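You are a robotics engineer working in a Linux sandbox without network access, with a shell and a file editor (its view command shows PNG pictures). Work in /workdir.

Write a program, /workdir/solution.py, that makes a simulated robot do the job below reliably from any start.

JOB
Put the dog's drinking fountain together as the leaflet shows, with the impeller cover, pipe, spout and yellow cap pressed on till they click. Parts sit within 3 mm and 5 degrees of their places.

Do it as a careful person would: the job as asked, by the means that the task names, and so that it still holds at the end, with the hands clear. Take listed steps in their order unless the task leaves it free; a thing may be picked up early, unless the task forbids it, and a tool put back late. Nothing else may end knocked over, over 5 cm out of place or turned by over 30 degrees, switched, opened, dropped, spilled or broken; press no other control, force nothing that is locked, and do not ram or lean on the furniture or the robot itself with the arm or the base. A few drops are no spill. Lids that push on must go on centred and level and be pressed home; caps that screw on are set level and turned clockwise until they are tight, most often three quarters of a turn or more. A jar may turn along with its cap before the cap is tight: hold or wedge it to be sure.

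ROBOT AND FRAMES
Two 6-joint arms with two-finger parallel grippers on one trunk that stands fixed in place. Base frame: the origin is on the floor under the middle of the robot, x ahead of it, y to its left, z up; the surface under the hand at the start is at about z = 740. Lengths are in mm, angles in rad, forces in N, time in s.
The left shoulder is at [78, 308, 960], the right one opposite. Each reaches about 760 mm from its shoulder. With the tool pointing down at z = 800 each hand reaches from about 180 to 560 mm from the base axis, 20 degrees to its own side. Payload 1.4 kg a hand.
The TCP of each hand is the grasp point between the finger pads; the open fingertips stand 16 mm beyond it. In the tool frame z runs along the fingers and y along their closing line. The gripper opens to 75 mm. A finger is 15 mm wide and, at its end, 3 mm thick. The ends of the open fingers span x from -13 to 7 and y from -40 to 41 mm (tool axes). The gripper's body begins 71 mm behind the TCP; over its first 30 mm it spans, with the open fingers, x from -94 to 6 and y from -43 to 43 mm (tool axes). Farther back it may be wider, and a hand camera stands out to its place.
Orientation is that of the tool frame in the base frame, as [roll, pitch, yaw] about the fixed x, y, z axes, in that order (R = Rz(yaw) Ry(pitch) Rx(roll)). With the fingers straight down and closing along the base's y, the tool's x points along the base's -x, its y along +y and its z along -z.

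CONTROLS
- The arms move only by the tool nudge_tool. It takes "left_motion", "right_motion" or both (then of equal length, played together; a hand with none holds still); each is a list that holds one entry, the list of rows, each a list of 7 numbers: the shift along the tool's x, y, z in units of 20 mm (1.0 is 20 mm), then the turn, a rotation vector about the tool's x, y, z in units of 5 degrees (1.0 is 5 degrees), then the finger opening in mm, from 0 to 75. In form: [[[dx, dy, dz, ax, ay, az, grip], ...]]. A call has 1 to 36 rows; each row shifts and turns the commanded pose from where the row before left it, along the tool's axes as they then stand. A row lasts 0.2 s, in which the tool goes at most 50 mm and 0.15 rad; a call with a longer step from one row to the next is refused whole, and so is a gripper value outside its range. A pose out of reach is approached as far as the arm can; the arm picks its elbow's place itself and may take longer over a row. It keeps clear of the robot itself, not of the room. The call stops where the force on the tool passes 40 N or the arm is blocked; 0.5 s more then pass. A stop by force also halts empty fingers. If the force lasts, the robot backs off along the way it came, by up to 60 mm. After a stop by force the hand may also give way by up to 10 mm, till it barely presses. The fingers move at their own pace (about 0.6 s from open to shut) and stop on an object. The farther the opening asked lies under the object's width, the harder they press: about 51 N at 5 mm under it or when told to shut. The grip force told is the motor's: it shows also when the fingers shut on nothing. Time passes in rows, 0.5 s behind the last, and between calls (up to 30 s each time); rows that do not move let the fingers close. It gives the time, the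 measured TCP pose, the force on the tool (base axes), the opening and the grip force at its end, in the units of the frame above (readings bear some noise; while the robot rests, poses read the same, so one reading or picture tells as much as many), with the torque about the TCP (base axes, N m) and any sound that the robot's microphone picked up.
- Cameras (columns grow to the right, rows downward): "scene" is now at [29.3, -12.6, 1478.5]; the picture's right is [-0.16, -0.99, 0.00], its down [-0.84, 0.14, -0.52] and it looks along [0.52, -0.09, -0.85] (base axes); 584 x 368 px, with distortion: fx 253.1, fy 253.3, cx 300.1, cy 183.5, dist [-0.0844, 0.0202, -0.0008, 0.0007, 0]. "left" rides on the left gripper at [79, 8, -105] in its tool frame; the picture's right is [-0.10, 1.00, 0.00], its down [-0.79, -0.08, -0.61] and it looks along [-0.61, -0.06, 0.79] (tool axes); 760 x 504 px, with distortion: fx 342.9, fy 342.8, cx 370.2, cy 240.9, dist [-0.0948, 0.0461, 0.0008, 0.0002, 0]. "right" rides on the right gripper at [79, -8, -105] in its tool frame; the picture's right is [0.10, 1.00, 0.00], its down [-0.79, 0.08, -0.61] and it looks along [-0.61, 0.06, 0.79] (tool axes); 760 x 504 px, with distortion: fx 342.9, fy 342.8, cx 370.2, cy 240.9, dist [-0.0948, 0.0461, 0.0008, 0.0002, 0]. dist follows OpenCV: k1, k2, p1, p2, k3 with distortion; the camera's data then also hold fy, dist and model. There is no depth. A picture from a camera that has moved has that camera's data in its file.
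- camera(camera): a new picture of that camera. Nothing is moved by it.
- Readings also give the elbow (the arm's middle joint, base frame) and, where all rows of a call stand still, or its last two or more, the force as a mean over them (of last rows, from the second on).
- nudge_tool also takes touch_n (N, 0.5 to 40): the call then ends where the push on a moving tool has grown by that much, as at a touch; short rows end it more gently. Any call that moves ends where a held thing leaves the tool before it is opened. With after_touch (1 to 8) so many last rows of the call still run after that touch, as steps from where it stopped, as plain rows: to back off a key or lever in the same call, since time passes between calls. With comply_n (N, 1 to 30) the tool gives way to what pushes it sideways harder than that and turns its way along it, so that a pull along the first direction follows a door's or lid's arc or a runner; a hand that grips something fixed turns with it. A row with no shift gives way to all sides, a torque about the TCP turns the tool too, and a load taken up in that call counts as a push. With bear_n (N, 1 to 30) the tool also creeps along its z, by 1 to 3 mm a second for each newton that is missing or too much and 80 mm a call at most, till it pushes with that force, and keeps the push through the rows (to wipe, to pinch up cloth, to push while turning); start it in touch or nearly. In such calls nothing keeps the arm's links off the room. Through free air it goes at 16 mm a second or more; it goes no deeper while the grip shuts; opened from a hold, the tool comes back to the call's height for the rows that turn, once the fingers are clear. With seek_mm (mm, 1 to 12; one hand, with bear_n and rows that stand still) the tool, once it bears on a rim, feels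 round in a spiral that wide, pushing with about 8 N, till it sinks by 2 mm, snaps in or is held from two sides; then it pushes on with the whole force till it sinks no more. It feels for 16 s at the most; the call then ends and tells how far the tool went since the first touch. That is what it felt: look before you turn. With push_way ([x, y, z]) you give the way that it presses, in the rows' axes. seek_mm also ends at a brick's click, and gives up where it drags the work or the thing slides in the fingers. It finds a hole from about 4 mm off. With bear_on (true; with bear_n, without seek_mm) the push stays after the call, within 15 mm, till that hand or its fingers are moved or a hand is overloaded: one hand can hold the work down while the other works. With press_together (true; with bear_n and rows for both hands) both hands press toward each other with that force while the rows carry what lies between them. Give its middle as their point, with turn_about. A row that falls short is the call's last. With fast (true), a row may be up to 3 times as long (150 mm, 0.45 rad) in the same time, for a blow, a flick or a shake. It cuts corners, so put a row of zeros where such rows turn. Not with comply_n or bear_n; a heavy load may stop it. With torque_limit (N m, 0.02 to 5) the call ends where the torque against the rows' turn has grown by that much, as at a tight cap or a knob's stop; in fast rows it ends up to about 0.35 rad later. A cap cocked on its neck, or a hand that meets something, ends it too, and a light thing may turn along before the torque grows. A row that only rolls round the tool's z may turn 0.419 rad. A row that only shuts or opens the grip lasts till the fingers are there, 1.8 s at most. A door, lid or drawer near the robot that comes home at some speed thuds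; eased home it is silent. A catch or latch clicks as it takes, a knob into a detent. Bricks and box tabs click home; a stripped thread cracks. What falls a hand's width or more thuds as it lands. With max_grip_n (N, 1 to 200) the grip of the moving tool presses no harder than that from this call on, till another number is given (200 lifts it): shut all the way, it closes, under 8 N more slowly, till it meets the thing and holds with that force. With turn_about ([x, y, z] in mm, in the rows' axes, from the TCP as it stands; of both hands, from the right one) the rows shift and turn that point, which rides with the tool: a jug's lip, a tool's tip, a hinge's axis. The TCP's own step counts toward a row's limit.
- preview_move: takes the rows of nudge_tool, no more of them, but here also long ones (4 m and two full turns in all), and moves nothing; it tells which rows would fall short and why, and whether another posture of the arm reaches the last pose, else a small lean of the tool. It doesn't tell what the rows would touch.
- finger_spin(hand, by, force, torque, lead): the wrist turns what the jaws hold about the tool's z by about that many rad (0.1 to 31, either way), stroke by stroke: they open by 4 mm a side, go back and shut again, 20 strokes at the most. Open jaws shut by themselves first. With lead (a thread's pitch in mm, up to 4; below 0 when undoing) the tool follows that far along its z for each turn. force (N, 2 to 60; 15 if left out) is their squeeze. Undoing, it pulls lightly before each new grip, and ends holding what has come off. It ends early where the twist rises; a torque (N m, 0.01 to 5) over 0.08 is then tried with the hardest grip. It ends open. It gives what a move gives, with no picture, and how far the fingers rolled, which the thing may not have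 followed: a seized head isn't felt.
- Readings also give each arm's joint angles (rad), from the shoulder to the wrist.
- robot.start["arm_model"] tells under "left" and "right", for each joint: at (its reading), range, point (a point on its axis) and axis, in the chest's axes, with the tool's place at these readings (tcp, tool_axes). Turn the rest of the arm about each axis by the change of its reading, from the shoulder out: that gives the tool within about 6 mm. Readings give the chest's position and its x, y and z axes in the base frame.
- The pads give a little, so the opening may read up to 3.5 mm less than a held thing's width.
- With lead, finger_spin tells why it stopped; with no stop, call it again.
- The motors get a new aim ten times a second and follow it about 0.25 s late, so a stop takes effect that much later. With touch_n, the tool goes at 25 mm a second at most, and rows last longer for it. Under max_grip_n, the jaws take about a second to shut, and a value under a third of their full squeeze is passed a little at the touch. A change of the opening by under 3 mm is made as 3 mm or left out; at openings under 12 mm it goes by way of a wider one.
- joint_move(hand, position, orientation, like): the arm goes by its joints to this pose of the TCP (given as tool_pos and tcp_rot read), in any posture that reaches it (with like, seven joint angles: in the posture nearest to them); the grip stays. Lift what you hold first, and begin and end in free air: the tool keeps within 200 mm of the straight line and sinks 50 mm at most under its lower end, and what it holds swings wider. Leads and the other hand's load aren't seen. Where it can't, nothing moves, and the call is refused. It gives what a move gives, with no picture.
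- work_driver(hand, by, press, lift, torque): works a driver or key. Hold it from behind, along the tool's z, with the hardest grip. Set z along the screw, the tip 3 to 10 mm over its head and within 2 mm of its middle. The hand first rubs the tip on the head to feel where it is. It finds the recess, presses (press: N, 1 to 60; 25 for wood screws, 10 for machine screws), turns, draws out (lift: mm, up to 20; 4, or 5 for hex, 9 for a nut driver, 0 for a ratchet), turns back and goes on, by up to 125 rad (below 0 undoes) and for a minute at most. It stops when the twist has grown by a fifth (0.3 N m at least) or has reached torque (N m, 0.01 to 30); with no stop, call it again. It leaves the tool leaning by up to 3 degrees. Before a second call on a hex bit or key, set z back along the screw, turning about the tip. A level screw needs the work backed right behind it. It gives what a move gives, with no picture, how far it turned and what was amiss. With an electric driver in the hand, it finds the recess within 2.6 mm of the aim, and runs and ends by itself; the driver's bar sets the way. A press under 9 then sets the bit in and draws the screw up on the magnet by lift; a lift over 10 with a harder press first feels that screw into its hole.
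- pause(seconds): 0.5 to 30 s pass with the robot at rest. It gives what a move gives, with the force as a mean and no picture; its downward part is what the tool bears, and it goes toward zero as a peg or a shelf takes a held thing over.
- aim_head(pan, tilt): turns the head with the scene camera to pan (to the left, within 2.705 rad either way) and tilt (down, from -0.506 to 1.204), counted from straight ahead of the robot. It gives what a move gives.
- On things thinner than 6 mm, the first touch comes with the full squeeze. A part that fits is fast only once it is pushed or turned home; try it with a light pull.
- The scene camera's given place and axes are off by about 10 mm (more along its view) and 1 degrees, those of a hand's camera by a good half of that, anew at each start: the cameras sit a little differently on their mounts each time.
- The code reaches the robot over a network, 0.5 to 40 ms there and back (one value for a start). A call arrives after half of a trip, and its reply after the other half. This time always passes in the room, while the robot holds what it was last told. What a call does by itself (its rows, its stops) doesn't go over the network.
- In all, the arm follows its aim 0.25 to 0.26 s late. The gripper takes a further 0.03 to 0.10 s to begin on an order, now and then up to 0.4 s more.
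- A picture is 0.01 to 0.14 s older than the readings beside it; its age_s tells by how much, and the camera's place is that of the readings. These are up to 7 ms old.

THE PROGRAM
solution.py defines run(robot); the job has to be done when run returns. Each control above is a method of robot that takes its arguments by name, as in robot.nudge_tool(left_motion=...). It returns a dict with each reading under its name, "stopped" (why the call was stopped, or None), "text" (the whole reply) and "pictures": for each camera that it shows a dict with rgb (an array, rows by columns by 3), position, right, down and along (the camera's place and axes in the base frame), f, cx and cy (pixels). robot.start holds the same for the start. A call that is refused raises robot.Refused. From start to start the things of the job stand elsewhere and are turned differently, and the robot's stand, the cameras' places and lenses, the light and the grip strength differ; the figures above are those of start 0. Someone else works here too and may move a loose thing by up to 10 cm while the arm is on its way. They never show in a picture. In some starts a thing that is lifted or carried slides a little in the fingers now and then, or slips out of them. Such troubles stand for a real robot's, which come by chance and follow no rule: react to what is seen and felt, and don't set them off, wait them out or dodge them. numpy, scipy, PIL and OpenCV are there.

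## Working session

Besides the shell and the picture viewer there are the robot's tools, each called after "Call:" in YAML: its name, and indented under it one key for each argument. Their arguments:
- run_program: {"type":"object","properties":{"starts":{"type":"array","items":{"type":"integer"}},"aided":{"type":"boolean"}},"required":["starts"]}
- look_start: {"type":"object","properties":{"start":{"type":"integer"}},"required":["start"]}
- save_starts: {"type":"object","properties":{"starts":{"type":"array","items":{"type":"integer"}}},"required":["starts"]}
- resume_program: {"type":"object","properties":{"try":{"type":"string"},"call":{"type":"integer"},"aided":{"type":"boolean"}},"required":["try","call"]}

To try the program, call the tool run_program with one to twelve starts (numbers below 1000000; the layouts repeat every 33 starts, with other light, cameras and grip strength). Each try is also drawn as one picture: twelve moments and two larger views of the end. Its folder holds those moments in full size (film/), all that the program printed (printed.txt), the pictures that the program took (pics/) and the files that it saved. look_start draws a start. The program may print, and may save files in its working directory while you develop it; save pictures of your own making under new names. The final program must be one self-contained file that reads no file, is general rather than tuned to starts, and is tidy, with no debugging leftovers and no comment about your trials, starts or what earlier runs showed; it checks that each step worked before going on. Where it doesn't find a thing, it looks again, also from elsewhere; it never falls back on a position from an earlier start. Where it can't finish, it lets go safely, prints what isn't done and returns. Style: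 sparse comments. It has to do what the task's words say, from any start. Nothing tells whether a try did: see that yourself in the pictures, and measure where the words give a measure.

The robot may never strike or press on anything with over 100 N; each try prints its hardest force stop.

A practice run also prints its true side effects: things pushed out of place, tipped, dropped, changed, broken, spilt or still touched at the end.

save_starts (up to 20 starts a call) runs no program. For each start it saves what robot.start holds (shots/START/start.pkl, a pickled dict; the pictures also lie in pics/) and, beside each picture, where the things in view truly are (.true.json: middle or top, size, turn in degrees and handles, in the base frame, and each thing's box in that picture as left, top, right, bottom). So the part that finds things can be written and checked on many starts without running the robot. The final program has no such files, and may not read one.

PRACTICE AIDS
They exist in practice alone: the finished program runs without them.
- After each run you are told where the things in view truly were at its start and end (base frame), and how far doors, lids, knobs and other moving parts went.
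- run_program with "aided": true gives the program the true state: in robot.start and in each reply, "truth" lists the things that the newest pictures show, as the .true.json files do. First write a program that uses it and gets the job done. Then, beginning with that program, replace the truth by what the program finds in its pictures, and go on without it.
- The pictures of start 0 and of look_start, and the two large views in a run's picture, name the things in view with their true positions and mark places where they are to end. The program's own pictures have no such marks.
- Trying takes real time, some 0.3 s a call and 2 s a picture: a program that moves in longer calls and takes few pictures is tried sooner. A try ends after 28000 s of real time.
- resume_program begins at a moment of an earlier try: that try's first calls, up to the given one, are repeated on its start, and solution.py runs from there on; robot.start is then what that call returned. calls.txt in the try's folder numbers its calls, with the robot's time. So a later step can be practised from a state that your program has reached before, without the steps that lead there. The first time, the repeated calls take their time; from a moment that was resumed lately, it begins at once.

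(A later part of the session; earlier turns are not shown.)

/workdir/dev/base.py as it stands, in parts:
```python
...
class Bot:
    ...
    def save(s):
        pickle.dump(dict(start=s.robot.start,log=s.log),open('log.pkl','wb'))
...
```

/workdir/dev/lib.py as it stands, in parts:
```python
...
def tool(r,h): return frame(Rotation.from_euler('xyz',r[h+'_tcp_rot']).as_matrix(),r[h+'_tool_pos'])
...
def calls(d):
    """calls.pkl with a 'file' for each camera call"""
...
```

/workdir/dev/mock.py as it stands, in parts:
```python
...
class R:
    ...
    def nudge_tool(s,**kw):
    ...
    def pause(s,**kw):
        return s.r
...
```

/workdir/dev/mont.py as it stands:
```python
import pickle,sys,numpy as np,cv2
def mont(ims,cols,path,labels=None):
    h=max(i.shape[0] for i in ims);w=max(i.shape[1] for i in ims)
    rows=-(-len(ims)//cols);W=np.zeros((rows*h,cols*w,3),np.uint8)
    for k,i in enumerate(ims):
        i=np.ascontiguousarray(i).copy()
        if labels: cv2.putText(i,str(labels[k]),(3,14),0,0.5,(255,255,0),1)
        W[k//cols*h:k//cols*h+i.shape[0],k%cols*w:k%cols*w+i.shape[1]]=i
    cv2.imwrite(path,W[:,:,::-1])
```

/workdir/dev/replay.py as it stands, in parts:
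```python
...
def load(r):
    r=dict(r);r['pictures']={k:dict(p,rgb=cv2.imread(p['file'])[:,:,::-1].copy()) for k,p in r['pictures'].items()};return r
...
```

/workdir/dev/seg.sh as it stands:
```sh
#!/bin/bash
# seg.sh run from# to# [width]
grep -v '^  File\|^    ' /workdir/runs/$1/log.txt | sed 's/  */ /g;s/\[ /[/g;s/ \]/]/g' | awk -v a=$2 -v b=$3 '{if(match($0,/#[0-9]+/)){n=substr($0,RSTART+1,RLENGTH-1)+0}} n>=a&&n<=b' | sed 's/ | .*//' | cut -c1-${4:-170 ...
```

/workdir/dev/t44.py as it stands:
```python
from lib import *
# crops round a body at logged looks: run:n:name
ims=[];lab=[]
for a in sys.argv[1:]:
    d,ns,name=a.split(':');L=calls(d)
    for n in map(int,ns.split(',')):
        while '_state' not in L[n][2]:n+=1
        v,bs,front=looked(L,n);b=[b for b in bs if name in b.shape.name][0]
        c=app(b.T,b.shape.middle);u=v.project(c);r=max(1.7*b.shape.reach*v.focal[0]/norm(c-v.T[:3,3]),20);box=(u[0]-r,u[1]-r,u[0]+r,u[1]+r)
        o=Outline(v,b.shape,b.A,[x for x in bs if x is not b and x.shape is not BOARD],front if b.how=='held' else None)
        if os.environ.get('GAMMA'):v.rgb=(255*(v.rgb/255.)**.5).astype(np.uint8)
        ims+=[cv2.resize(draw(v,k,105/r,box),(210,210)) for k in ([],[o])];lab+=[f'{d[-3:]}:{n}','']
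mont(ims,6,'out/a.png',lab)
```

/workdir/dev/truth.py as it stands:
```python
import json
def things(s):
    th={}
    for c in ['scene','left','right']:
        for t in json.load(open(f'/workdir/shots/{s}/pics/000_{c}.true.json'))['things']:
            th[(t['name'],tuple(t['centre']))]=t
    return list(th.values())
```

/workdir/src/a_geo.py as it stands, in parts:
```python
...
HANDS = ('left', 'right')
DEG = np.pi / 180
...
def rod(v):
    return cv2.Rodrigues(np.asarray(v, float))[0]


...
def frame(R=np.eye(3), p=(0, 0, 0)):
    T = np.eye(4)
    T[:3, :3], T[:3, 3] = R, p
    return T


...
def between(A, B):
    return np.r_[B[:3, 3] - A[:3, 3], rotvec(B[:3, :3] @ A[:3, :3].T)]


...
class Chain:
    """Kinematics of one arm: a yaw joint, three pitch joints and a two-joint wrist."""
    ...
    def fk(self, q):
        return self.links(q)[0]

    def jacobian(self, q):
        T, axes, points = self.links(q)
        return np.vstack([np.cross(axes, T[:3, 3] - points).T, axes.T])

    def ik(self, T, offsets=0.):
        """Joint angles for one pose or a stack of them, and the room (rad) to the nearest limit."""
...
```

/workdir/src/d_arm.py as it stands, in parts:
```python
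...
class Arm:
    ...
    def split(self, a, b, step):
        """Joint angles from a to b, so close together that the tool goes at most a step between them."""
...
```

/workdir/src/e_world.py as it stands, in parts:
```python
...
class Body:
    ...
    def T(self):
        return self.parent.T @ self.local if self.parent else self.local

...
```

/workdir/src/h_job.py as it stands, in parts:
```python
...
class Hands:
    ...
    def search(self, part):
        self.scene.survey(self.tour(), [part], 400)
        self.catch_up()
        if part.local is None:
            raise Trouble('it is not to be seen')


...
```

```bash
cd /workdir && dev/seg.sh 021_start155 280 305 150;  dev/seg.sh 021_start155 380 398 150
```

```text
 push [-0. -0. -17.] #280 t296 F[-2.8 1.8 12.6] w40.3 off[-0.8 1. -3.6] tilt0.2
 relax #281 t297 F[4.6 -5.3 1.3] w40.3 off[-0.2 -0.6 1.1] tilt0.5
 look #282 t297 w40.3 filter [383.2 -79.5 820.1] t0.4 s0.68 true[1.8 1.5 -1.1] t0 seat[-0.1 -0.2 0.6] relerr[-0. 0.6 -0.4]
 release #282 t297
 look #285 t299 w50.2 filter [383.4 -79.2 820.2] t0.3 s0.68 true[1.6 1.2 -1.2] t0 seat[0.1 0.1 0.8] relerr[-0.2 0.4 -0.6]
 OK #285 t299 filter [383.4 -79.2 820.2] t0.3 s0.68 true[1.6 1.2 -1.2] t0 [0.1 0.1 0.8] 69/98 TRUE r1 z0 t0
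== dish #285 t299
 plan right cost 0.2 lean 0 seat
 TROUBLE the arm was held up #288 t308
 look #294 t316 w47.5 dish [507.3 -457.9 760.5] t4.0 s0.68 true[-0.3 0.9 -0.5] t4
 settle dish [507.3 -457.9 760.5] t4.0 s0.68 true[-0.3 0.9 -0.5] t4
 plan right cost 0.2 lean 0 seat
 TROUBLE the arm was held up #296 t319
 look #302 t328 w47.5 dish [507.4 -458. 760.5] t4.0 s0.69 true[-0.4 1. -0.5] t4
 settle dish [507.4 -458. 760.5] t4.0 s0.69 true[-0.4 1. -0.5] t4
 plan right cost 0.2 lean 0 seat
 TROUBLE the arm was held up #304 t331
 TROUBLE the arm was held up #382 t440
 look #388 t448 w47.5 dish [507.8 -458.1 760.6] t4.1 s0.69 true[-0.8 1.1 -0.6] t4
 settle dish [507.8 -458.1 760.6] t4.1 s0.69 true[-0.8 1.1 -0.6] t4
 plan right cost 0.2 lean 0 seat
 look #390 t451 w47.5 dish [507.7 -458.2 760.6] t4.1 s0.66 true[-0.7 1.2 -0.6] t4
 settle dish [507.7 -458.2 760.6] t4.1 s0.66 true[-0.7 1.2 -0.6] t4
 plan right cost 0.2 lean 0 seat
 look #392 t453 w47.5 dish [507.7 -458.3 760.6] t4.1 s0.60 true[-0.7 1.3 -0.6] t4
 look #394 t454 w47.5 dish [507.8 -458.3 760.6] t4.1 s0.61 true[-0.8 1.3 -0.6] t4
 look #396 t455 w47.5 dish [509. -458.9 761.4] t3.8 s0.61 true[-2. 1.9 -1.4] t4
 took #398 t457 w35.3
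```

```bash
cd /workdir && cat > dev/t49.py <<'E'
import glob,re,sys
for pre in sys.argv[1:]:
  for d in sorted(glob.glob(f'/workdir/runs/{pre}*')):
    on=False;o=[];last=''
    for l in open(d+'/log.txt'):
        if l.startswith('=='):on='ring' in l
        if not on:continue
        w=l.split()
        if w[0]=='took':o.append('took'+w[3])
        if w[0]=='TROUBLE':o.append('!')
        if w[0]=='slid':o.append('F%s'%re.search(r'F\[(.*?)\]',l).group(1).split()[2])
        if w[0]=='look':last=l
        if w[0]=='release':
            m=re.search(r'seat\[(.*?)\].*relerr\[(.*?)\]',last)
            if m:
                a=[float(x)+float(y) for x,y in zip(m.group(1).split(),m.group(2).split())];o.append('rel %s (%.1f %.1f %.1f)'%(last.split()[3],*a))
        if w[0]=='recapture':o.append('-> t'+w[-1][1:])
        if w[0]=='TAMP':o.append('TAMP')
    print(d[-12:],*o)
E
python3 dev/t49.py 018 019 020 021
```

```text
/018_start10 tookw49.3 F2. rel w44.0 (0.1 1.0 19.0) -> t26 tookw54.1 F0.3 rel w53.9 (2.2 1.1 18.0) -> t0
/018_start17 tookw49.0 F0.8 rel w47.1 (1.0 0.2 18.0) -> t0
s/018_start2
/018_start22 tookw52.4 F0.2 rel w55.4 (-0.1 1.1 12.0) -> t0
/019_start15 ! tookw51.9 F0.8 rel w51.6 (0.2 0.1 18.0) -> t0
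/019_start19 tookw52.4 F0.6 rel w52.1 (1.1 0.3 16.0) -> t0
s/019_start8 tookw52.3 F0.9 rel w52.3 (3.2 1.2 20.0) -> t0
s/019_start9 ! tookw51.8 F0.1 rel w51.8 (-0.2 -0.2 16.0) -> t0
020_start100 tookw51.5 ! F2.8 rel w39.5 (-1.8 2.2 19.0) -> t0
020_start103 ! tookw51.8 F0.3 rel w51.8 (1.1 0.0 16.0) -> t0
020_start104 tookw51.8 ! F2.9 rel w43.2 (1.1 1.1 21.0) -> t31 tookw55.4 F1.1 rel w55.7 (-0.9 -0.9 16.0) -> t0
020_start106 tookw52.7 ! F1. rel w54.7 (2.0 2.1 17.0) -> t0
020_start110 ! tookw50.5 ! F1.2 rel w42.8 (0.0 1.0 20.0) -> t31 tookw54.7 F0.1 rel w55.3 (2.2 2.1 19.0) -> t0
020_start113 ! tookw51.7 F0.2 rel w51.7 (-0.9 0.1 18.0) -> t0
020_start114 ! tookw52.1 F0.9 rel w52.1 (2.1 0.0 17.0) -> t0
s/020_start2 ! tookw51.7 F0.5 rel w51.9 (1.0 1.2 18.0) -> t0
021_start132 tookw49.6 F-0.2 rel w41.3 (1.0 0.1 19.0) -> t0
021_start135 tookw49.9 F4.1 rel w39.0 (-0.1 -1.9 19.0) -> t32 tookw55.4 F-0.2 rel w55.4 (0.1 0.2 14.0) -> t0
021_start138 tookw47.8 F2.1 rel w42.9 (1.1 1.1 20.0) -> t32 tookw55.1 F-0.1 rel w55.1 (1.2 0.1 18.0) -> t0
021_start144 tookw50.5 F3. rel w41.2 (-1.0 1.1 19.0) -> t35 tookw55.7 F0.5 rel w56.3 (-1.8 -0.8 16.0) -> t0
021_start145 tookw49.7 F1.8 rel w41.3 (1.1 0.0 19.0) -> t31 tookw54.6 F0.6 rel w55.1 (-0.8 0.0 17.0) -> t0
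021_start147 tookw46.3 F0. rel w38.3 (3.1 0.1 21.0) -> t35 tookw53.6 F1. rel w55.4 (1.0 -0.9 15.0) -> t0 TAMP F2.5 -> t0
021_start148 tookw48.6 F1.5 rel w42.1 (-0.9 0.1 19.0) -> t23 tookw55.4 F1.3 rel w55.4 (-0.9 1.0 12.0) -> t28 tookw54.1 F2.2 rel w54.1 (1.1 1.0 16.0) -> t0
021_start150 tookw46.2 F2.4 F2.3 F3.3 rel w40.3 (0.1 0.3 19.9) -> t0
021_start152 tookw48.6 F3.2 rel w39.1 (1.1 2.0 20.0) -> t34 tookw51.7 F0.9 rel w54.7 (-1.0 0.9 19.0) -> t0
021_start153 tookw47.1 F0.7 rel w41.1 (1.0 -0.0 20.0) -> t32 tookw54.0 F1. rel w54.0 (0.1 1.0 16.0) -> t0
021_start155 tookw46.5 F1.8 F2.8 rel w42.9 (1.2 0.3 19.0) -> t0
021_start156 tookw47.3 F2.4 rel w40.0 (0.1 -0.8 19.0) -> t36 tookw54.9 F0. rel w54.9 (-1.1 0.0 16.0) -> t0
```

```bash
cd /workdir && python3 - <<'E'
import sys;sys.path.insert(0,'dev')
from lib import *
L=calls('021_start155');ch=Chain(L[0][2],'right')
np.set_printoptions(precision=3)
for n in list(range(60,64))+list(range(160,163))+list(range(286,306))+list(range(380,391)):
    name,kw,r=L[n]
    if name=='camera' or not('right_motion' in kw or kw.get('hand')=='right'):continue
    q=ch.ik(tool(r,'right'))[0]
    print(n,name[:5],len(kw.get('right_motion',[[]])[0]),'q',q,'raw',np.array(r['right_joint angles']),'prev aim',r['_aim']['right'],r['right_ft_force'])
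print(L[288][2]['text'][:600])
E
```

```text
161 nudge 1 q [0.664 0.877 1.216 0.964 1.534 0.054] raw [0.665 0.876 0.    1.216 0.963 1.532 0.054] prev aim [0.667 0.87  1.224 0.952 1.534 0.056] [-4.1, -2.7, 0.0]
287 nudge 11 q [-0.433  0.998  0.587  1.367  1.514  0.578] raw [-0.433  1.     0.     0.583  1.37   1.515  0.578] prev aim [-0.597 -0.169  1.931  1.203  1.528 -0.253] [-8.5, 4.1, -4.0]
288 joint 0 q [-0.437  0.996  0.616  1.337  1.508  0.573] raw [-0.438  1.     0.     0.607  1.342  1.508  0.572] prev aim [-0.435  0.991  0.593  1.361  1.513  0.58 ] [-1.4, 0.5, -1.6]
290 nudge 4 q [-0.44   0.923  0.607  1.365  1.507  0.579] raw [-0.44   0.923  0.     0.604  1.367  1.506  0.578] prev aim [-0.435  0.991  0.593  1.361  1.513  0.58 ] [2.3, -0.9, -0.6]
291 nudge 1 q [-0.44   0.928  0.598  1.358  1.506  0.58 ] raw [-0.44   0.929  0.     0.597  1.36   1.506  0.581] prev aim [-0.441  0.916  0.611  1.412  1.507  0.577] [5.9, -3.5, 1.7]
292 joint 0 q [-0.439  0.923  0.62   1.365  1.508  0.581] raw [-0.44   0.923  0.     0.62   1.365  1.508  0.579] prev aim [-0.44   0.919  0.613  1.381  1.507  0.58 ] [5.1, -2.4, 1.6]
293 nudge 10 q [-0.361  0.573  1.296  1.115  1.542 -0.151] raw [-0.361  0.572  0.     1.297  1.114  1.541 -0.15 ] prev aim [-0.44   0.919  0.613  1.381  1.507  0.58 ] [-0.1, -0.9, 0.3]
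295 nudge 10 q [-0.421  0.981  0.636  1.365  1.527  0.577] raw [-0.421  0.981  0.     0.635  1.365  1.527  0.578] prev aim [-0.354  0.559  1.309  1.101  1.54  -0.148] [-8.5, 4.0, -4.0]
296 joint 0 q [-0.419  0.977  0.642  1.361  1.527  0.579] raw [-0.419  0.976  0.     0.641  1.361  1.527  0.579] prev aim [-0.419  0.972  0.647  1.374  1.527  0.579] [-6.4, 2.9, -1.4]
298 nudge 4 q [-0.418  0.916  0.634  1.376  1.527  0.58 ] raw [-0.419  0.915  0.     0.634  1.375  1.527  0.579] prev aim [-0.419  0.972  0.647  1.374  1.527  0.579] [-3.8, 1.3, -3.0]
299 nudge 1 q [-0.415  0.916  0.643  1.372  1.528  0.579] raw [-0.415  0.916  0.     0.642  1.372  1.527  0.579] prev aim [-0.421  0.896  0.654  1.441  1.526  0.577] [-6.5, 3.2, -3.0]
300 joint 0 q [-0.418  0.912  0.65   1.375  1.527  0.579] raw [-0.419  0.911  0.     0.651  1.374  1.527  0.578] prev aim [-0.419  0.904  0.65   1.406  1.526  0.579] [3.7, -1.4, 1.1]
301 nudge 10 q [-0.354  0.56   1.316  1.107  1.538 -0.138] raw [-0.354  0.56   0.     1.316  1.107  1.538 -0.138] prev aim [-0.419  0.904  0.65   1.406  1.526  0.579] [3.9, -2.2, 1.5]
303 nudge 10 q [-0.431  0.987  0.632  1.364  1.52   0.568] raw [-0.431  0.986  0.     0.634  1.363  1.522  0.569] prev aim [-0.354  0.554  1.314  1.105  1.542 -0.147] [1.8, -0.5, -2.5]
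304 joint 0 q [-0.43   0.99   0.636  1.363  1.522  0.564] raw [-0.431  0.988  0.     0.637  1.361  1.524  0.564] prev aim [-0.433  0.98   0.637  1.386  1.521  0.564] [5.2, -2.8, 0.8]
380 joint 0 q [-0.357  0.577  1.294  1.156  1.539 -0.15 ] raw [-0.356  0.578  0.     1.293  1.155  1.539 -0.148] prev aim [-0.354  0.572  1.294  1.162  1.542 -0.151] [3.5, -1.3, 0.3]
381 nudge 10 q [-0.424  0.977  0.638  1.365  1.527  0.562] raw [-0.424  0.977  0.     0.639  1.363  1.527  0.56 ] prev aim [-0.354  0.572  1.294  1.162  1.542 -0.151] [-2.1, 0.5, -2.6]
382 joint 0 q [-0.422  0.982  0.631  1.357  1.527  0.56 ] raw [-0.422  0.983  0.     0.63   1.358  1.527  0.56 ] prev aim [-0.422  0.972  0.646  1.377  1.53   0.56 ] [-2.1, 1.4, -1.0]
384 nudge 4 q [-0.423  0.926  0.622  1.372  1.526  0.561] raw [-0.422  0.927  0.     0.621  1.372  1.527  0.56 ] prev aim [-0.422  0.972  0.646  1.377  1.53   0.56 ] [0.4, 0.2, -0.3]
385 nudge 1 q [-0.422  0.926  0.61   1.368  1.527  0.559] raw [-0.422  0.922  0.     0.616  1.363  1.527  0.557] prev aim [-0.424  0.91   0.636  1.452  1.53   0.555] [-3.9, 2.5, -3.0]
386 joint 0 q [-0.421  0.924  0.623  1.368  1.528  0.558] raw [-0.422  0.925  0.     0.621  1.368  1.527  0.559] prev aim [-0.422  0.916  0.633  1.412  1.53   0.557] [1.5, 0.2, -0.1]
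387 nudge 10 q [-0.35   0.566  1.312  1.118  1.544 -0.144] raw [-0.351  0.565  0.     1.314  1.115  1.545 -0.145] prev aim [-0.422  0.916  0.633  1.412  1.53   0.557] [5.3, -2.3, 1.3]
389 nudge 10 q [-0.428  0.937  0.707  1.387  1.521  0.558] raw [-0.429  0.939  0.     0.705  1.388  1.52   0.555] prev aim [-0.35   0.561  1.315  1.109  1.546 -0.149] [-7.1, 3.9, -3.0]
time_s: 307.8
left_tool_pos: [253.4, 429.5, 985.5]
left_tcp_rot: [-3.105, 0.131, -2.784]
left_ft_force: [1.0, 1.2, 0.9]
left_wrist_torque: [0.0, 0.01, 0.0]
left_width: 50.2
left_finger_force: 0.0
left_joint angles: [-0.593, -0.094, 0.0, 1.88, 1.239, 1.504, -0.234]
left_elbow: [56.0, 296.8, 1222.8]
right_tool_pos: [526.0, -479.9, 912.3]
right_tcp_rot: [2.984, 0.128, 2.128]
right_ft_force: [-1.4, 0.5, -1.6]
right_wrist_torque: [-0.02, -0.04, -0.03]
right_width: 47.5
right_finger_force: 0.0
right_joint angles: [-0.438, 1.0, 0.0, 0.607, 1.342, 1.508, 0.572]
right_elbow: [278.9, -403.2, 1102.0]
che
```

```bash
cd /workdir && python3 - <<'E'
import sys;sys.path.insert(0,'dev')
from lib import *
L=calls('021_start155');ch=Chain(L[0][2],'right')
np.set_printoptions(precision=3)
print(ch.limits.T)
for n in (287,291,295,299,303,381,385,389):
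    name,kw,r=L[n];T=ch.fk(r['_aim']['right'])
    for row in kw['right_motion'][0]:T=T@frame(rod(np.array(row[3:6])*5*DEG),np.array(row[:3])*20)
    print(n,'cmd',ch.ik(T)[0],'room %.3f'%ch.ik(T)[1],'got',ch.ik(tool(r,'right'))[0],'sag',r['_sag']['right'],between(T,tool(r,'right'))[:3].round(1),[k for k in r if 'reach' in k or 'short' in k])
print(L[287][2]['text'][-500:])
import glob
mx=[]
for d in sorted(glob.glob('runs/02[01]*')):
    L=pickle.load(open(d+'/calls.pkl','rb'))
    mx.append([round(max(r[h+'_joint angles'][4] for _,_,r in L if h+'_joint angles' in r),2) for h in HANDS])
print(mx)
E
```

```text
[[-2.583 -1.536  0.035 -1.536  0.035 -2.059]
 [ 3.019  2.059  3.054  1.536  3.107  2.059]]
287 cmd [-0.434  1.     0.604  1.505  1.51   0.577] room 0.030 got [-0.433  0.998  0.587  1.367  1.514  0.578] sag [-0.001 -0.007  0.006 -0.006 -0.001  0.002] [ 33.1 -15.8   3.2] []
291 cmd [-0.44   0.919  0.613  1.381  1.507  0.58 ] room 0.036 got [-0.44   0.928  0.598  1.358  1.506  0.58 ] sag [-0.001 -0.004  0.006  0.015 -0.     0.001] [ 7.3 -3.   0.2] []
295 cmd [-0.427  0.988  0.614  1.515  1.522  0.577] room 0.021 got [-0.421  0.981  0.636  1.365  1.527  0.577] sag [ 0.002 -0.009  0.011  0.008 -0.001  0.002] [ 30.  -11.5  -4.4] []
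299 cmd [-0.419  0.904  0.65   1.406  1.526  0.579] room 0.055 got [-0.415  0.916  0.643  1.372  1.528  0.579] sag [-0.001 -0.012  0.016  0.03  -0.001 -0.001] [ 8.9 -2.3 -3.6] []
303 cmd [-0.432  0.991  0.603  1.532  1.521  0.572] room 0.004 got [-0.431  0.987  0.632  1.364  1.52   0.568] sag [-0.002 -0.007  0.005  0.021  0.001 -0.004] [ 31.7 -14.4  -7.7] []
381 cmd [-0.427  1.002  0.584  1.541  1.523  0.568] room -0.005 got [-0.424  0.977  0.638  1.365  1.527  0.562] sag [ 0.002 -0.006  0.008  0.011  0.003 -0.002] [ 30.4 -13.3  -3.9] []
385 cmd [-0.422  0.916  0.633  1.412  1.53   0.557] room 0.046 got [-0.422  0.926  0.61   1.368  1.527  0.559] sag [ 0.001 -0.01   0.012  0.04   0.004 -0.004] [13.4 -5.3  2.1] []
389 cmd [-0.43   0.936  0.708  1.501  1.519  0.565] room 0.035 got [-0.428  0.937  0.707  1.387  1.521  0.558] sag [-0.001 -0.006  0.01   0.027  0.002 -0.003] [ 25.1 -11.2  -2.9] []
96.8, 1222.8]
right_tool_pos: [524.7, -478.4, 918.3]
right_tcp_rot: [2.99, 0.128, 2.126]
right_ft_force: [-8.5, 4.1, -4.0]
right_wrist_torque: [-0.22, -0.54, 0.04]
right_width: 47.5
right_finger_force: 0.1
right_joint angles: [-0.433, 1.0, 0.0, 0.583, 1.37, 1.515, 0.578]
right_elbow: [280.0, -402.1, 1102.9]
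right joints allow a turn about the tool's z of: [1.396, 0.0]
chest position: [0.0, -0.2, 960.0]
chest axes: [[1.0, 0.0, 0.0], [0.0, 1.0, 0.0], [0.0, 0.0, 1.0]]
head pan, tilt: [0.243, 1.073]
[[1.51, 1.46], [1.5, 1.51], [1.48, 1.48], [1.45, 1.46], [1.41, 1.48], [1.49, 1.49], [1.5, 1.48], [1.5, 1.48], [1.49, 1.5], [1.48, 1.49], [1.49, 1.49], [1.51, 1.52], [1.48, 1.49], [1.49, 1.51], [1.47, 1.51], [1.49, 1.49], [1.5, 1.48], [1.5, 1.48], [1.5, 1.43], [1.47, 1.5]]
```

```bash
cd /workdir && cat > dev/t50.py <<'E'
from lib import *
np.set_printoptions(precision=2)
L=calls('021_start155');ch=Chain(L[0][2],'right')
for n in (287,288,290,291,293,295,299,303,381,389,391):
    name,kw,r=L[n];q=ch.ik(tool(r,'right'))[0];J=ch.jacobian(q)
    print(n,q,'tau',J.T@np.r_[np.array(r['right_ft_force'])/1000,r['right_wrist_torque']],[v for k,v in r.items() if 'allow' in k and 'right' in k])
# all moments with large wrist pitch
rows=[]
for d in sorted(glob.glob('runs/0[12][0189]*')):
    if not os.path.exists(d+'/calls.pkl'):continue
    L=pickle.load(open(d+'/calls.pkl','rb'))
    for n,(name,kw,r) in enumerate(L):
        for h in HANDS:
            if h+'_motion' in kw and '_aim' in r:
                ch=Chain(L[0][2],h) if n<40 or True else ch
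                q=np.array(r[h+'_joint angles'])[[0,1,3,4,5,6]]
                if q[3]>1.3:
                    T=ch.fk(r['_aim'][h])
                    for row in kw[h+'_motion'][0]:T=T@frame(rod(np.array(row[3:6])*5*DEG),np.array(row[:3])*20)
                    rows.append([*q,ch.ik(T)[0][3]-q[3],h=='left',int(d.split('start')[1])])
R=np.array(rows);np.save('out/wrist.npy',R)
print(len(R));print(R[R[:,6]>.045][:, [1,2,3,4,5,6,7,8]][::3])
ok=R[(R[:,6]<.03)&(R[:,3]>1.42)];print('ok q5 range',np.percentile(ok[:,5],[0,2,10,50,90,98,100]),'q4',np.percentile(ok[:,4],[0,10,90,100]),'q2',np.percentile(ok[:,2],[0,10,90,100]))
E
OMP_NUM_THREADS=1 python3 dev/t50.py
```

```text
287 [-0.43  1.    0.59  1.37  1.51  0.58] tau [ 0.43  1.72  2.18  1.73  0.01 -0.31] [[1.396, 0.0]]
288 [-0.44  1.    0.62  1.34  1.51  0.57] tau [-0.05  0.79  0.65  0.33  0.07 -0.02] []
290 [-0.44  0.92  0.61  1.37  1.51  0.58] tau [-0.02  0.07 -0.45 -0.77  0.07  0.05] [[1.396, -2.618]]
291 [-0.44  0.93  0.6   1.36  1.51  0.58] tau [-0.49 -0.89 -1.62 -1.69  0.11  0.07] [[1.396, -2.618]]
293 [-0.36  0.57  1.3   1.11  1.54 -0.15] tau [-0.35 -0.12 -0.13 -0.05  0.1  -0.04] [[2.269, -1.92]]
295 [-0.42  0.98  0.64  1.37  1.53  0.58] tau [ 0.43  1.75  2.25  1.71  0.05 -0.31] [[1.396, -0.175]]
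299 [-0.42  0.92  0.64  1.37  1.53  0.58] tau [ 0.36  1.38  1.91  1.64 -0.01 -0.17] [[1.396, -2.618]]
303 [-0.43  0.99  0.63  1.36  1.52  0.57] tau [ 0.14  0.66 -0.16 -0.87  0.07 -0.04] [[1.396, 0.0]]
381 [-0.42  0.98  0.64  1.37  1.53  0.56] tau [-0.1   0.82  0.57  0.03  0.12 -0.13] [[1.396, 0.0]]
389 [-0.43  0.94  0.71  1.39  1.52  0.56] tau [ 0.58  1.26  1.88  1.47 -0.02 -0.24] [[1.396, -0.349]]
391 [-0.43  1.1   0.84  1.2   1.53  0.57] tau [ 0.04  1.01  2.13  2.    0.04 -0.22] [[1.396, -2.618]]
639
[[  0.92   0.67   1.42   1.58   1.89   0.05   0.   100.  ]
 [  1.     0.58   1.37   1.51   0.58   0.14   0.   155.  ]
 [  0.92   0.63   1.38   1.53   0.58   0.07   0.   155.  ]
 [  1.     0.59   1.35   1.52   0.57   0.17   0.   155.  ]
 [  0.92   0.62   1.37   1.52   0.56   0.07   0.   155.  ]
 [  0.99   0.59   1.35   1.52   0.57   0.18   0.   155.  ]
 [  0.9    0.65   1.38   1.52   0.56   0.08   0.   155.  ]
 [  0.93   0.58   1.36   1.53   0.57   0.07   0.   155.  ]
 [  0.9    0.69   1.39   1.53   0.56   0.05   0.   155.  ]
 [  0.94   0.56   1.34   1.52   0.56   0.05   0.   155.  ]
 [  0.92   0.62   1.36   1.53   0.56   0.05   0.   155.  ]]
ok q5 range [-1.72 -1.43 -0.73  0.06  0.5   0.96  1.9 ] q4 [1.29 1.54 1.62 1.97] q2 [0.56 0.72 1.35 1.84]
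```

```bash
cd /workdir && grep survey runs/021_start155/log.txt | sed 's/.*\[array/[array/' && python3 - <<'E'
import sys;sys.path.insert(0,'dev')
from lib import *
np.set_printoptions(precision=3)
L=calls('021_start155');ch=Chain(L[0][2],'right')
for n,(name,kw,r) in enumerate(L):
    if 'right_motion' in kw and r['right_joint angles'][4]>1.25 and not 288<n<388:
        T=ch.fk(r['_aim']['right'])
        for row in kw['right_motion'][0]:T=T@frame(rod(np.array(row[3:6])*5*DEG),np.array(row[:3])*20)
        q=ch.ik(tool(r,'right'))[0];print(n,q,(ch.ik(T)[0]-q)[1:4],r['right_tool_pos'],r['right_width'],'dt %.1f rows %d'%(r['time_s']-L[n-1][2].get('time_s',0),len(kw['right_motion'][0])))
E
ls runs/021_start155/film | head -20; sed -n '286,292p' runs/021_start155/calls.txt | cut -c1-150
```

```text
[array([ 0.4,  0.2, -0. ,  2.2,  2. , -0.8]), array([ 0.2,  0.3,  0.5,  4.9,  1.1, -0.1])]
1 [0.736 0.228 1.548 1.342 1.566 0.737] [ 0.    -0.001 -0.001] [265.6, -73.1, 985.2] 0.0 dt 1.5 rows 1
3 [ 0.585 -0.014  1.807  1.267  1.597  0.214] [-0.014  0.013 -0.012] [261.8, -160.5, 985.5] 0.0 dt 1.6 rows 5
5 [0.499 0.572 1.057 1.42  1.587 0.188] [ 0.01  -0.014  0.016] [400.0, -108.5, 984.2] 0.0 dt 5.8 rows 7
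7 [-0.24   0.679  0.879  1.426  1.565 -0.087] [-0.005  0.015  0.07 ] [471.6, -403.6, 984.3] 0.0 dt 8.2 rows 9
9 [-0.243  0.683  0.869  1.426  1.56  -0.085] [-0.01   0.019  0.031] [473.3, -404.6, 985.3] 0.0 dt 9.0 rows 1
11 [-0.529 -0.028  1.819  1.302  1.555 -0.207] [-0.002  0.007 -0.016] [258.5, -423.4, 986.8] 0.0 dt 2.4 rows 9
13 [-0.528 -0.033  1.826  1.315  1.557 -0.205] [0.001 0.002 0.   ] [254.0, -421.1, 986.6] 0.0 dt 12.9 rows 1
15 [-0.527 -0.098  1.894  1.265  1.553 -0.193] [-0.002 -0.001 -0.003] [249.6, -416.9, 983.4] 0.0 dt 1.0 rows 2
287 [-0.433  0.998  0.587  1.367  1.514  0.578] [0.002 0.017 0.139] [524.7, -478.4, 918.3] 47.5 dt 2.8 rows 11
389 [-0.428  0.937  0.707  1.387  1.521  0.558] [-0.001  0.002  0.114] [501.5, -467.0, 916.6] 47.5 dt 450.6 rows 10
401 [-0.433  0.817  0.862  1.423  1.528  0.568] [-0.003 -0.023  0.079] [467.7, -454.8, 933.5] 35.3 dt 459.7 rows 4
405 [0.678 0.822 0.857 1.403 1.552 0.06 ] [-0.004  0.     0.011] [394.4, -23.4, 930.6] 35.3 dt 465.8 rows 5
407 [ 0.684  0.825  0.939  1.289  1.545 -0.089] [-0.011 -0.003  0.003] [403.4, -19.6, 907.5] 35.3 dt 467.5 rows 4
409 [ 0.687  0.82   0.969  1.275  1.546 -0.089] [-0.015 -0.005  0.002] [400.2, -20.8, 902.8] 35.3 dt 468.5 rows 1
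411 [ 0.688  0.821  0.969  1.266  1.545 -0.09 ] [-0.015  0.01  -0.01 ] [401.4, -19.1, 901.9] 35.3 dt 469.4 rows 1
423 [0.056 0.857 0.844 1.361 1.523 1.031] [ 0.01  -0.02   0.014] [523.4, -228.5, 921.0] 63.4 dt 482.7 rows 16
435 [ 0.686  0.832  0.888  1.317  1.553 -0.085] [-0.006 -0.002 -0.002] [406.8, -17.0, 917.0] 50.2 dt 494.6 rows 17
437 [ 0.683  0.827  0.95   1.261  1.541 -0.1  ] [-0.005  0.007 -0.007] [406.9, -17.3, 903.8] 50.2 dt 495.6 rows 1
454 [ 0.681  0.831  0.909  1.318  1.532 -0.086] [-0.001  0.01  -0.003] [402.3, -19.1, 912.6] 60.1 dt 1.2 rows 3
465 [0.67  0.815 0.848 1.384 1.547 0.134] [-0.006  0.023 -0.011] [399.6, -18.7, 935.2] 20.8 dt 519.9 rows 12
467 [0.665 0.808 0.937 1.283 1.548 0.121] [-0.024  0.023 -0.017] [405.7, -17.6, 915.5] 20.8 dt 520.9 rows 1
469 [0.66  0.789 0.977 1.25  1.542 0.118] [-0.018  0.019 -0.013] [406.4, -18.8, 913.9] 20.8 dt 521.9 rows 1
483 [0.658 0.77  1.    1.254 1.531 0.112] [-0.004 -0.002  0.002] [401.6, -21.8, 916.4] 29.7 dt 0.9 rows 2
485 [0.662 0.833 0.808 1.4   1.534 0.014] [ 0.006 -0.023  0.023] [406.4, -21.6, 937.1] 5.6 dt 534.0 rows 2
486 [0.669 0.838 0.789 1.398 1.532 0.016] [0.002 0.007 0.009] [407.4, -16.3, 939.5] 5.6 dt 0.8 rows 1
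488 [0.672 0.839 0.853 1.359 1.541 0.018] [-0.013  0.008 -0.009] [404.5, -18.5, 923.4] 5.6 dt 536.9 rows 1
490 [0.672 0.825 0.893 1.322 1.539 0.023] [-0.011  0.004 -0.007] [404.6, -17.8, 919.1] 5.6 dt 539.1 rows 1
492 [0.672 0.821 0.933 1.287 1.54  0.024] [-0.011  0.008 -0.011] [404.6, -17.9, 911.1] 5.6 dt 541.4 rows 2
493 [0.673 0.826 0.93  1.291 1.541 0.023] [ 0.027  0.021 -0.005] [404.2, -18.3, 909.6] 5.6 dt 1.1 rows 3
494 [0.673 0.831 0.929 1.295 1.544 0.025] [ 0.048  0.037 -0.015] [403.6, -19.1, 907.7] 5.6 dt 1.0 rows 2
495 [0.672 0.829 0.942 1.289 1.545 0.027] [ 0.076  0.039 -0.016] [402.8, -20.4, 905.6] 5.6 dt 0.9 rows 2
496 [0.676 0.823 0.937 1.299 1.549 0.03 ] [-0.001  0.007 -0.006] [401.2, -20.0, 909.5] 5.6 dt 1.2 rows 3
497 [0.677 0.817 0.852 1.388 1.551 0.031] [ 0.015 -0.015  0.015] [399.0, -21.8, 933.4] 5.6 dt 0.9 rows 2
00_0s.png
01_26s.png
02_74s.png
03_95s.png
04_122s.png
05_156s.png
06_199s.png
07_249s.png
08_310s.png
09_364s.png
10_451s.png
11_552s.png
286 304.2 s nudge_tool
287 307.0 s nudge_tool
288 307.8 s joint_move
289 310.3 s pause
290 311.6 s nudge_tool
291 312.4 s nudge_tool
292 313.1 s joint_move
```

```bash
cd /workdir && dev/seg.sh 021_start132 176 192 150;  dev/seg.sh 021_start132 326 348 150; echo; dev/seg.sh 021_start144 370 398 150
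```

```text
 look #176 t199 w29.1 plate [508.7 -132.7 887.9] t0.2 s0.59 true[-1.7 -0.3 -1.9] t0 seat[1.2 0.2 69.8] relerr[-1.2 -2.2 -1.8]
 look #178 t200 w29.1 plate [507.7 -133. 884.2] t0.0 s0.60 true[-0.7 -0. -2.2] t1 seat[0.2 -0.1 66.1] relerr[-0.2 -1.9 -2.1]
 slid #179 t202 F[0.2 0.7 2.5] w29.1 off[1.2 -3.7 58.1] tilt1.0 miss [0.9 -3.3 8.]
 look #180 t202 w29.1 plate [508.6 -136.5 876.2] t1.0 s0.61 true[0.4 0.5 -1.2] t1 seat[1.2 -3.7 58.1] relerr[0.9 -1.4 -1.1]
 slid #181 t204 F[-6.5 5.7 11.4] w29.1 off[2.7 -2.4 25.5] tilt1.0 miss [2.5 -2. 26.9]
 push [-0. -0. -7.] #182 t206 F[-7.6 8.4 12.7] w29.1 off[5.1 -7.7 24.9] tilt2.6
 push [-0. -0. -12.] #183 t208 F[-7.3 6.8 16.] w29.1 off[6. -5.3 23.5] tilt2.6
 #184 {'stopped': 'stopped in row 5 (left hand): the arm was blocked; the commanded pose is now the measured one'}
 TROUBLE stopped in row 5 (left hand): the arm was blocked; the commanded pose is now the measured one #184 t210
 look #185 t210 w29.1 plate [511.9 -138.1 843.3] t0.6 s0.65 true[1.1 -0.9 0.7] t0 seat[0.4 -1.1 25.3] relerr[4.6 -6. 0.7]
 release #185 t210
 look #188 t213 w38.1 plate [512.2 -138.6 843.3] t0.6 s0.65 MISS1 true[-5.2 7.6 -25.3] t0 seat[0.4 -1.1 25.3] relerr[-1.4 2. -25.3]
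 recapture plate [512.2 -138.6 843.3] t0.6 s0.65 MISS1 true[-5.2 7.6 -25.3] t0
 plan right cost 0.3 lean 14 seat
 look #326 t348 w35.5 dish [509.3 -132.8 886.3] t0.2 s0.75 true[-0.3 0.8 -1.3] t1 seat[1.2 -0.2 47.2] relerr[-0.3 0.2 -1.2]
 look #328 t349 w35.5 dish [507.6 -132.8 883.7] t0.1 s0.74 true[-0.6 0.8 -0.7] t0 seat[-0.6 -0.2 44.6] relerr[-0.5 0.2 -0.6]
 slid #329 t351 F[-0.5 0.7 -0.8] w35.5 off[1.4 -0.7 30.7] tilt0.3 miss [1.2 -0.7 0.7]
 look #330 t351 w35.5 dish [509.2 -133.1 869.8] t0.2 s0.74 true[-0.2 1.1 -0.8] t1 seat[1.1 -0.5 30.7] relerr[-0.2 0.5 -0.7]
 slid #331 t353 F[0.3 0.9 1.9] w35.5 off[1.3 0.1 2.2] tilt0.1 miss [1.2 0.1 3.6]
 push [-0. -0. -7.] #332 t354 F[-3.4 -2. 6.] w35.5 off[-1.5 -0.4 -1.] tilt0.5
 #333 {'stopped': 'stopped in row 2 (right hand): the force on the tool passed its limit at 40 N (the readings are from after the stop); the commanded
 TROUBLE stopped in row 2 (right hand): the force on the tool passed its limit at 40 N (the readings are from after the stop); the commanded pose is n
 look #334 t355 w35.2 dish [511.7 -128.4 839.5] t0.4 s0.59 true[-2.7 0.4 1.5] t1 seat[2.6 0.2 0.5] relerr[-1.8 -0.2 1.5]
 release #334 t355
 look #337 t357 w43.2 dish [510.6 -128.2 837.8] t0.3 s0.56 true[-2.6 0.2 1.2] t0 seat[1.7 0. -1.3] relerr[-1.7 0.1 1.3]
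 OK #337 t357 dish [510.6 -128.2 837.8] t0.3 s0.56 true[-2.6 0.2 1.2] t0 [1.7 0. -1.3] 56/99 TRUE r0 z0 t0
== spout #337 t357
 plan right cost 2.0 lean 14 seat
 look #341 t362 w63.4 spout [587. -330.2 762.4] t0.4 s0.70 true[0. 1.2 0.6] t0
 settle spout [587. -330.2 762.4] t0.4 s0.70 true[0. 1.2 0.6] t0
 plan right cost 2.0 lean 14 seat
 look #343 t366 w63.4 spout [587. -330.2 762.4] t0.3 s0.70 true[0. 1.2 0.6] t0
 look #345 t368 w63.4 spout [587. -330.2 762.4] t0.3 s0.69 true[-0. 1.2 0.6] t0
 look #347 t369 w63.4 spout [587. -330.2 762.4] t0.3 s0.68 true[0. 1.2 0.6] t0

 #370 {'heard': 'snap'}
 push [-0. -0. -17.] #370 t378 F[-2.2 -1.3 15.2] w50.8 off[-2.2 -0.6 -2.2] tilt0.6
 relax #371 t380 F[-2. 1.1 1.] w50.8 off[-0.4 -0.7 0.9] tilt0.2
 look #372 t380 w50.8 spout [467.5 -40.3 870.9] t1.2 s0.74 true[0.5 1.3 -0.9] t0 seat[-0.5 -0.6 0.8] relerr[0.5 0. -1.]
 release #372 t380
 look #375 t382 w59.7 spout [467.6 -40.6 871.3] t1.4 s0.76 true[0.4 1.6 -1.3] t0 seat[-0.3 -1. 1.2] relerr[0.3 0.4 -1.4]
 OK #375 t382 spout [467.6 -40.6 871.3] t1.4 s0.76 true[0.4 1.6 -1.3] t0 [-0.3 -1. 1.2] 79/93 TRUE r0 z0 t0
== yellow cap #375 t382
 plan right cost 0.8 lean 14 seat
 look #377 t384 w33.6 cap [483.2 -231.7 756.1] t0.5 s0.83 true[0.8 0.7 0.9] t0
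 settle cap [483.2 -231.7 756.1] t0.5 s0.83 true[0.8 0.7 0.9] t0
 plan right cost 0.8 lean 14 seat
 look #379 t387 w33.6 cap [483.2 -231.7 756.1] t0.5 s0.83 MISS1 true[-51.2 -39.3 0.9] t0
 TROUBLE it has moved #379 t387
 look #383 t392 w33.6 cap [483.2 -231.8 756.1] t0.5 s0.83 MISS2 true[-77.2 -59.2 0.9] t0
 find cap [406.3 -292. 753.1] t0.4 s0.71 true[-0.3 1. 3.9] t0
 settle cap [406.7 -292.3 751.3] t0.5 s0.73 true[-0.7 1.3 5.7] t0
 plan None cost inf None seat
 look #385 t395 w33.6 cap [406.5 -291.8 753.8] t0.7 s0.74 true[-0.5 0.8 3.2] t0
 settle cap [406.5 -291.8 753.8] t0.7 s0.74 true[-0.5 0.8 3.2] t0
 plan None cost inf None seat
 TROUBLE there is no way to take it #385 t395
 look #389 t402 w33.6 cap [406.4 -291.8 754.3] t0.8 s0.72 true[-0.4 0.8 2.7] t0
 settle cap [406.4 -291.8 754.3] t0.8 s0.72 true[-0.4 0.8 2.7] t0
 plan None cost inf None seat
 look #391 t404 w33.6 cap [406.3 -291.7 754.6] t1.0 s0.72 true[-0.3 0.7 2.4] t0
 settle cap [406.3 -291.7 754.6] t1.0 s0.72 true[-0.3 0.7 2.4] t0
 plan right cost 4.3 lean 10 seat
 look #394 t410 w33.6 cap [405.3 -291.5 756.8] t1.1 s0.69 true[0.7 0.5 0.2] t0
 look #396 t411 w33.6 cap [405.3 -291.5 756.9] t1.0 s0.63 true[0.7 0.5 0.1] t0
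 look #398 t412 w33.6 cap [405.2 -291.4 757.1] t1.0 s0.59 true[0.8 0.4 -0.1] t0
```

```bash
cd /workdir && cat > solution.py <<'E'
def run(robot):
    def go(rows, **k):
        r = robot.nudge_tool(right_motion=[rows], **k)
        return '%.1f/%.1f%s' % (r['right_width'], r['right_finger_force'], ' STOP' if r['stopped'] else '')
    for w, f, wait in [(51.8, 50, 0), (51.8, 50, 1), (50.5, 50, 0), (51.8, 50, 0), (51.8, 12, 0), (51.8, 3, 1), (51.8, 3, 1), (53, 50, 0)]:
        o = [go([[0] * 6 + [w]], max_grip_n=f)]
        if wait:
            r = robot.pause(seconds=1.5); o.append('p%.1f/%.1f' % (r['right_width'], r['right_finger_force']))
        o.append(go([[0, 0, -.55, 0, 0, 0, w]] * 2))
        o.append(go([[0, 0, -1.5, 0, 0, 0, w]] * 2 + [[0, 2, 0, 0, 0, 1, w]] * 2 + [[0, -2, 0, 0, 0, 0, w]] * 0 + [[0, 0, 0, 0, 0, -1, w], [0, -2, 0, 0, 0, -1, w], [0, -2, 0, 0, 0, 0, w]]))
        o.append(go([[0, 0, 1.5, 0, 0, 0, w]] * 2))
        o.append(go([[0, 0, .25, 0, 0, 0, w]] * 4))
        o.append(go([[0] * 6 + [68]], max_grip_n=50))
        o.append(go([[0, 0, .1, 0, 0, 0, 68]]))
        print(w, f, *o)
E
sed -n '127,131p' runs/021_start135/calls.txt
```

```text
127 166.0 s camera
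128 167.5 s nudge_tool
129 167.5 s camera
130 169.4 s nudge_tool
131 170.6 s nudge_tool
```

Call:
resume_program:
  try: "021_start135"
  call: 129

```text
start 135: the program ran to its end; ended at 242 s after 59 calls; force stops 2, the hardest at 48 N; side effects: fountain foam on the floor; picture: runs/022_start135/film.png
truly, at the start (base frame, mm): fountain basin middle [479.0, -80.0, 786.0], turned 102.0 degrees; pump motor middle [376.0, 112.0, 760.0], turned 144.0 degrees; pump impeller middle [489.0, 115.0, 763.0], turned -84.0 degrees; foam ring middle [366.0, -430.0, 761.0], turned -83.0 degrees; filter plate middle [570.0, 312.0, 761.0], turned 32.0 degrees; carbon filter middle [364.0, 339.0, 758.0], turned 142.0 degrees; carbon filter middle [390.0, 245.0, 758.0], turned -48.0 degrees; drinking dish middle [572.0, -474.0, 761.0], turned 46.0 degrees; impeller cover middle [532.0, 134.0, 764.0], turned -166.0 degrees; riser pipe middle [613.0, 129.0, 788.0], turned -84.0 degrees; spout cap middle [461.0, -303.0, 757.0], turned -122.0 degrees; drying board middle [501.0, 227.0, 744.0], turned -84.0 degrees; drying board middle [475.0, -402.0, 744.0], turned -86.0 degrees
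truly, at the end (base frame, mm): fountain basin middle [479.0, -80.0, 786.0], turned 102.0 degrees; pump motor middle [479.0, -80.0, 762.0], turned 109.0 degrees; pump impeller middle [479.0, -80.0, 772.0], turned -100.0 degrees; filter plate middle [570.0, 312.0, 761.0], turned 32.0 degrees; carbon filter middle [364.0, 339.0, 758.0], turned 142.0 degrees; carbon filter middle [390.0, 245.0, 758.0], turned -48.0 degrees; drinking dish middle [572.0, -474.0, 761.0], turned 46.0 degrees; impeller cover middle [479.0, -80.0, 788.0], turned 180.0 degrees; riser pipe middle [613.0, 129.0, 788.0], turned -84.0 degrees; dome spout middle [540.0, -276.0, 763.0], turned -26.0 degrees; spout cap middle [462.0, -303.0, 757.0], turned -122.0 degrees; drying board middle [475.0, -402.0, 744.0], turned -86.0 degrees; drying board middle [501.0, 227.0, 744.0], turned -84.0 degrees
51.8 50 51.9/1.1 51.9/1.0 STOP 51.9/0.7 51.9/0.9 52.3/1.6 67.9/0.1 67.9/0.0
51.8 50 52.3/2.5 p52.3/1.9 51.9/0.7 STOP 51.9/0.9 51.9/0.7 51.9/0.5 67.9/0.0 67.9/0.0
50.5 50 49.5/2.1 STOP 49.5/1.4 49.5/2.2 49.5/1.3 49.5/1.6 68.2/0.1 68.2/0.0
51.8 50 51.5/0.9 STOP 51.5/0.8 51.5/1.3 51.5/0.8 51.5/1.1 67.5/0.0 67.5/0.0
51.8 12 51.9/9.7 50.3/1.7 STOP 50.3/1.1 50.3/1.5 50.3/1.4 68.2/0.1 68.2/0.1
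51.8 3 65.5/1.9 p65.5/2.2 53.0/4.3 52.3/0.2 STOP 52.3/0.1 STOP 52.3/0.1 68.2/0.1 68.2/0.1
51.8 3 52.3/0.1 p52.3/0.1 52.3/0.1 52.3/0.1 52.3/0.1 STOP 52.3/0.0 68.2/0.3 68.2/0.4
53 50 53.0/0.3 53.0/0.1 53.0/0.1 53.0/0.1 53.0/0.0 68.2/0.1 68.2/0.0
```

```bash
cd /workdir && python3 - <<'E'
import pickle
for s,a,b in(('020_start106',137,162),('021_start135',128,172),('018_start22',118,150)):
    L=pickle.load(open(f'/workdir/runs/{s}/calls.pkl','rb'))
    print(s,' '.join('%d:%.1f/%.1f%s(z%.0f)'%(n,L[n][2]['right_width'],L[n][2]['right_finger_force'],'!'*bool(L[n][2].get('stopped')),L[n][2]['right_tool_pos'][2]) for n in range(a,b) if L[n][0]!='camera'))
E
GAMMA=1 OMP_NUM_THREADS=1 python3 dev/t44.py 021_start135:132,140,143,146,157,163:ring >/dev/null
```

```text
020_start106 138:52.7/1.1(z777) 139:52.4/2.0!(z781) 140:44.5/4.9(z782) 141:44.5/4.8(z782) 142:44.5/5.1(z812) 143:44.5/4.6(z897) 144:44.5/4.4(z898) 145:44.5/5.0(z904) 147:44.5/4.8(z841) 149:44.5/4.8(z834) 151:44.5/5.5(z829) 153:49.6/35.2(z826) 154:54.7/9.9(z826) 156:63.2/0.1(z826) 157:63.2/0.1(z851) 159:63.2/0.0(z990) 160:63.2/0.1(z990)
021_start135 128:67.9/0.1(z772) 130:49.9/11.3(z771) 131:42.9/3.9(z794) 133:39.0/7.4(z884) 135:39.0/7.7(z831) 137:39.0/7.5(z822) 139:39.0/8.1(z819) 141:39.0/8.1(z816) 142:39.0/8.2(z816) 144:64.0/0.2(z816) 145:64.0/0.2(z837) 147:68.2/0.0(z879) 149:68.2/0.0(z831) 151:68.2/0.1(z809) 153:68.2/0.1(z806) 155:55.4/7.4(z806) 156:55.4/7.0(z828) 158:55.4/6.9(z897) 160:55.4/6.9(z826) 162:55.4/7.0(z817) 164:55.4/6.6(z816) 166:55.4/7.0(z814) 168:55.4/7.4(z814) 170:55.4/7.2(z807) 171:55.4/6.9(z807)
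018_start22 118:68.0/0.1(z772) 120:52.4/1.0(z772) 121:45.2/2.7(z795) 123:45.2/2.8(z886) 125:45.2/2.6(z828) 127:45.2/2.6(z822) 129:45.2/2.9(z818) 131:45.2/2.9(z818) 133:55.0/8.3(z809) 134:55.4/5.9(z809) 136:63.5/0.2(z809) 137:63.5/0.2(z831) 139:63.5/0.1(z990) 140:63.5/0.1(z989) 142:63.5/0.0(z989) 144:63.5/0.0(z989) 146:63.5/0.0(z989) 148:63.5/0.0(z989) 149:63.5/0.1(z989)
```

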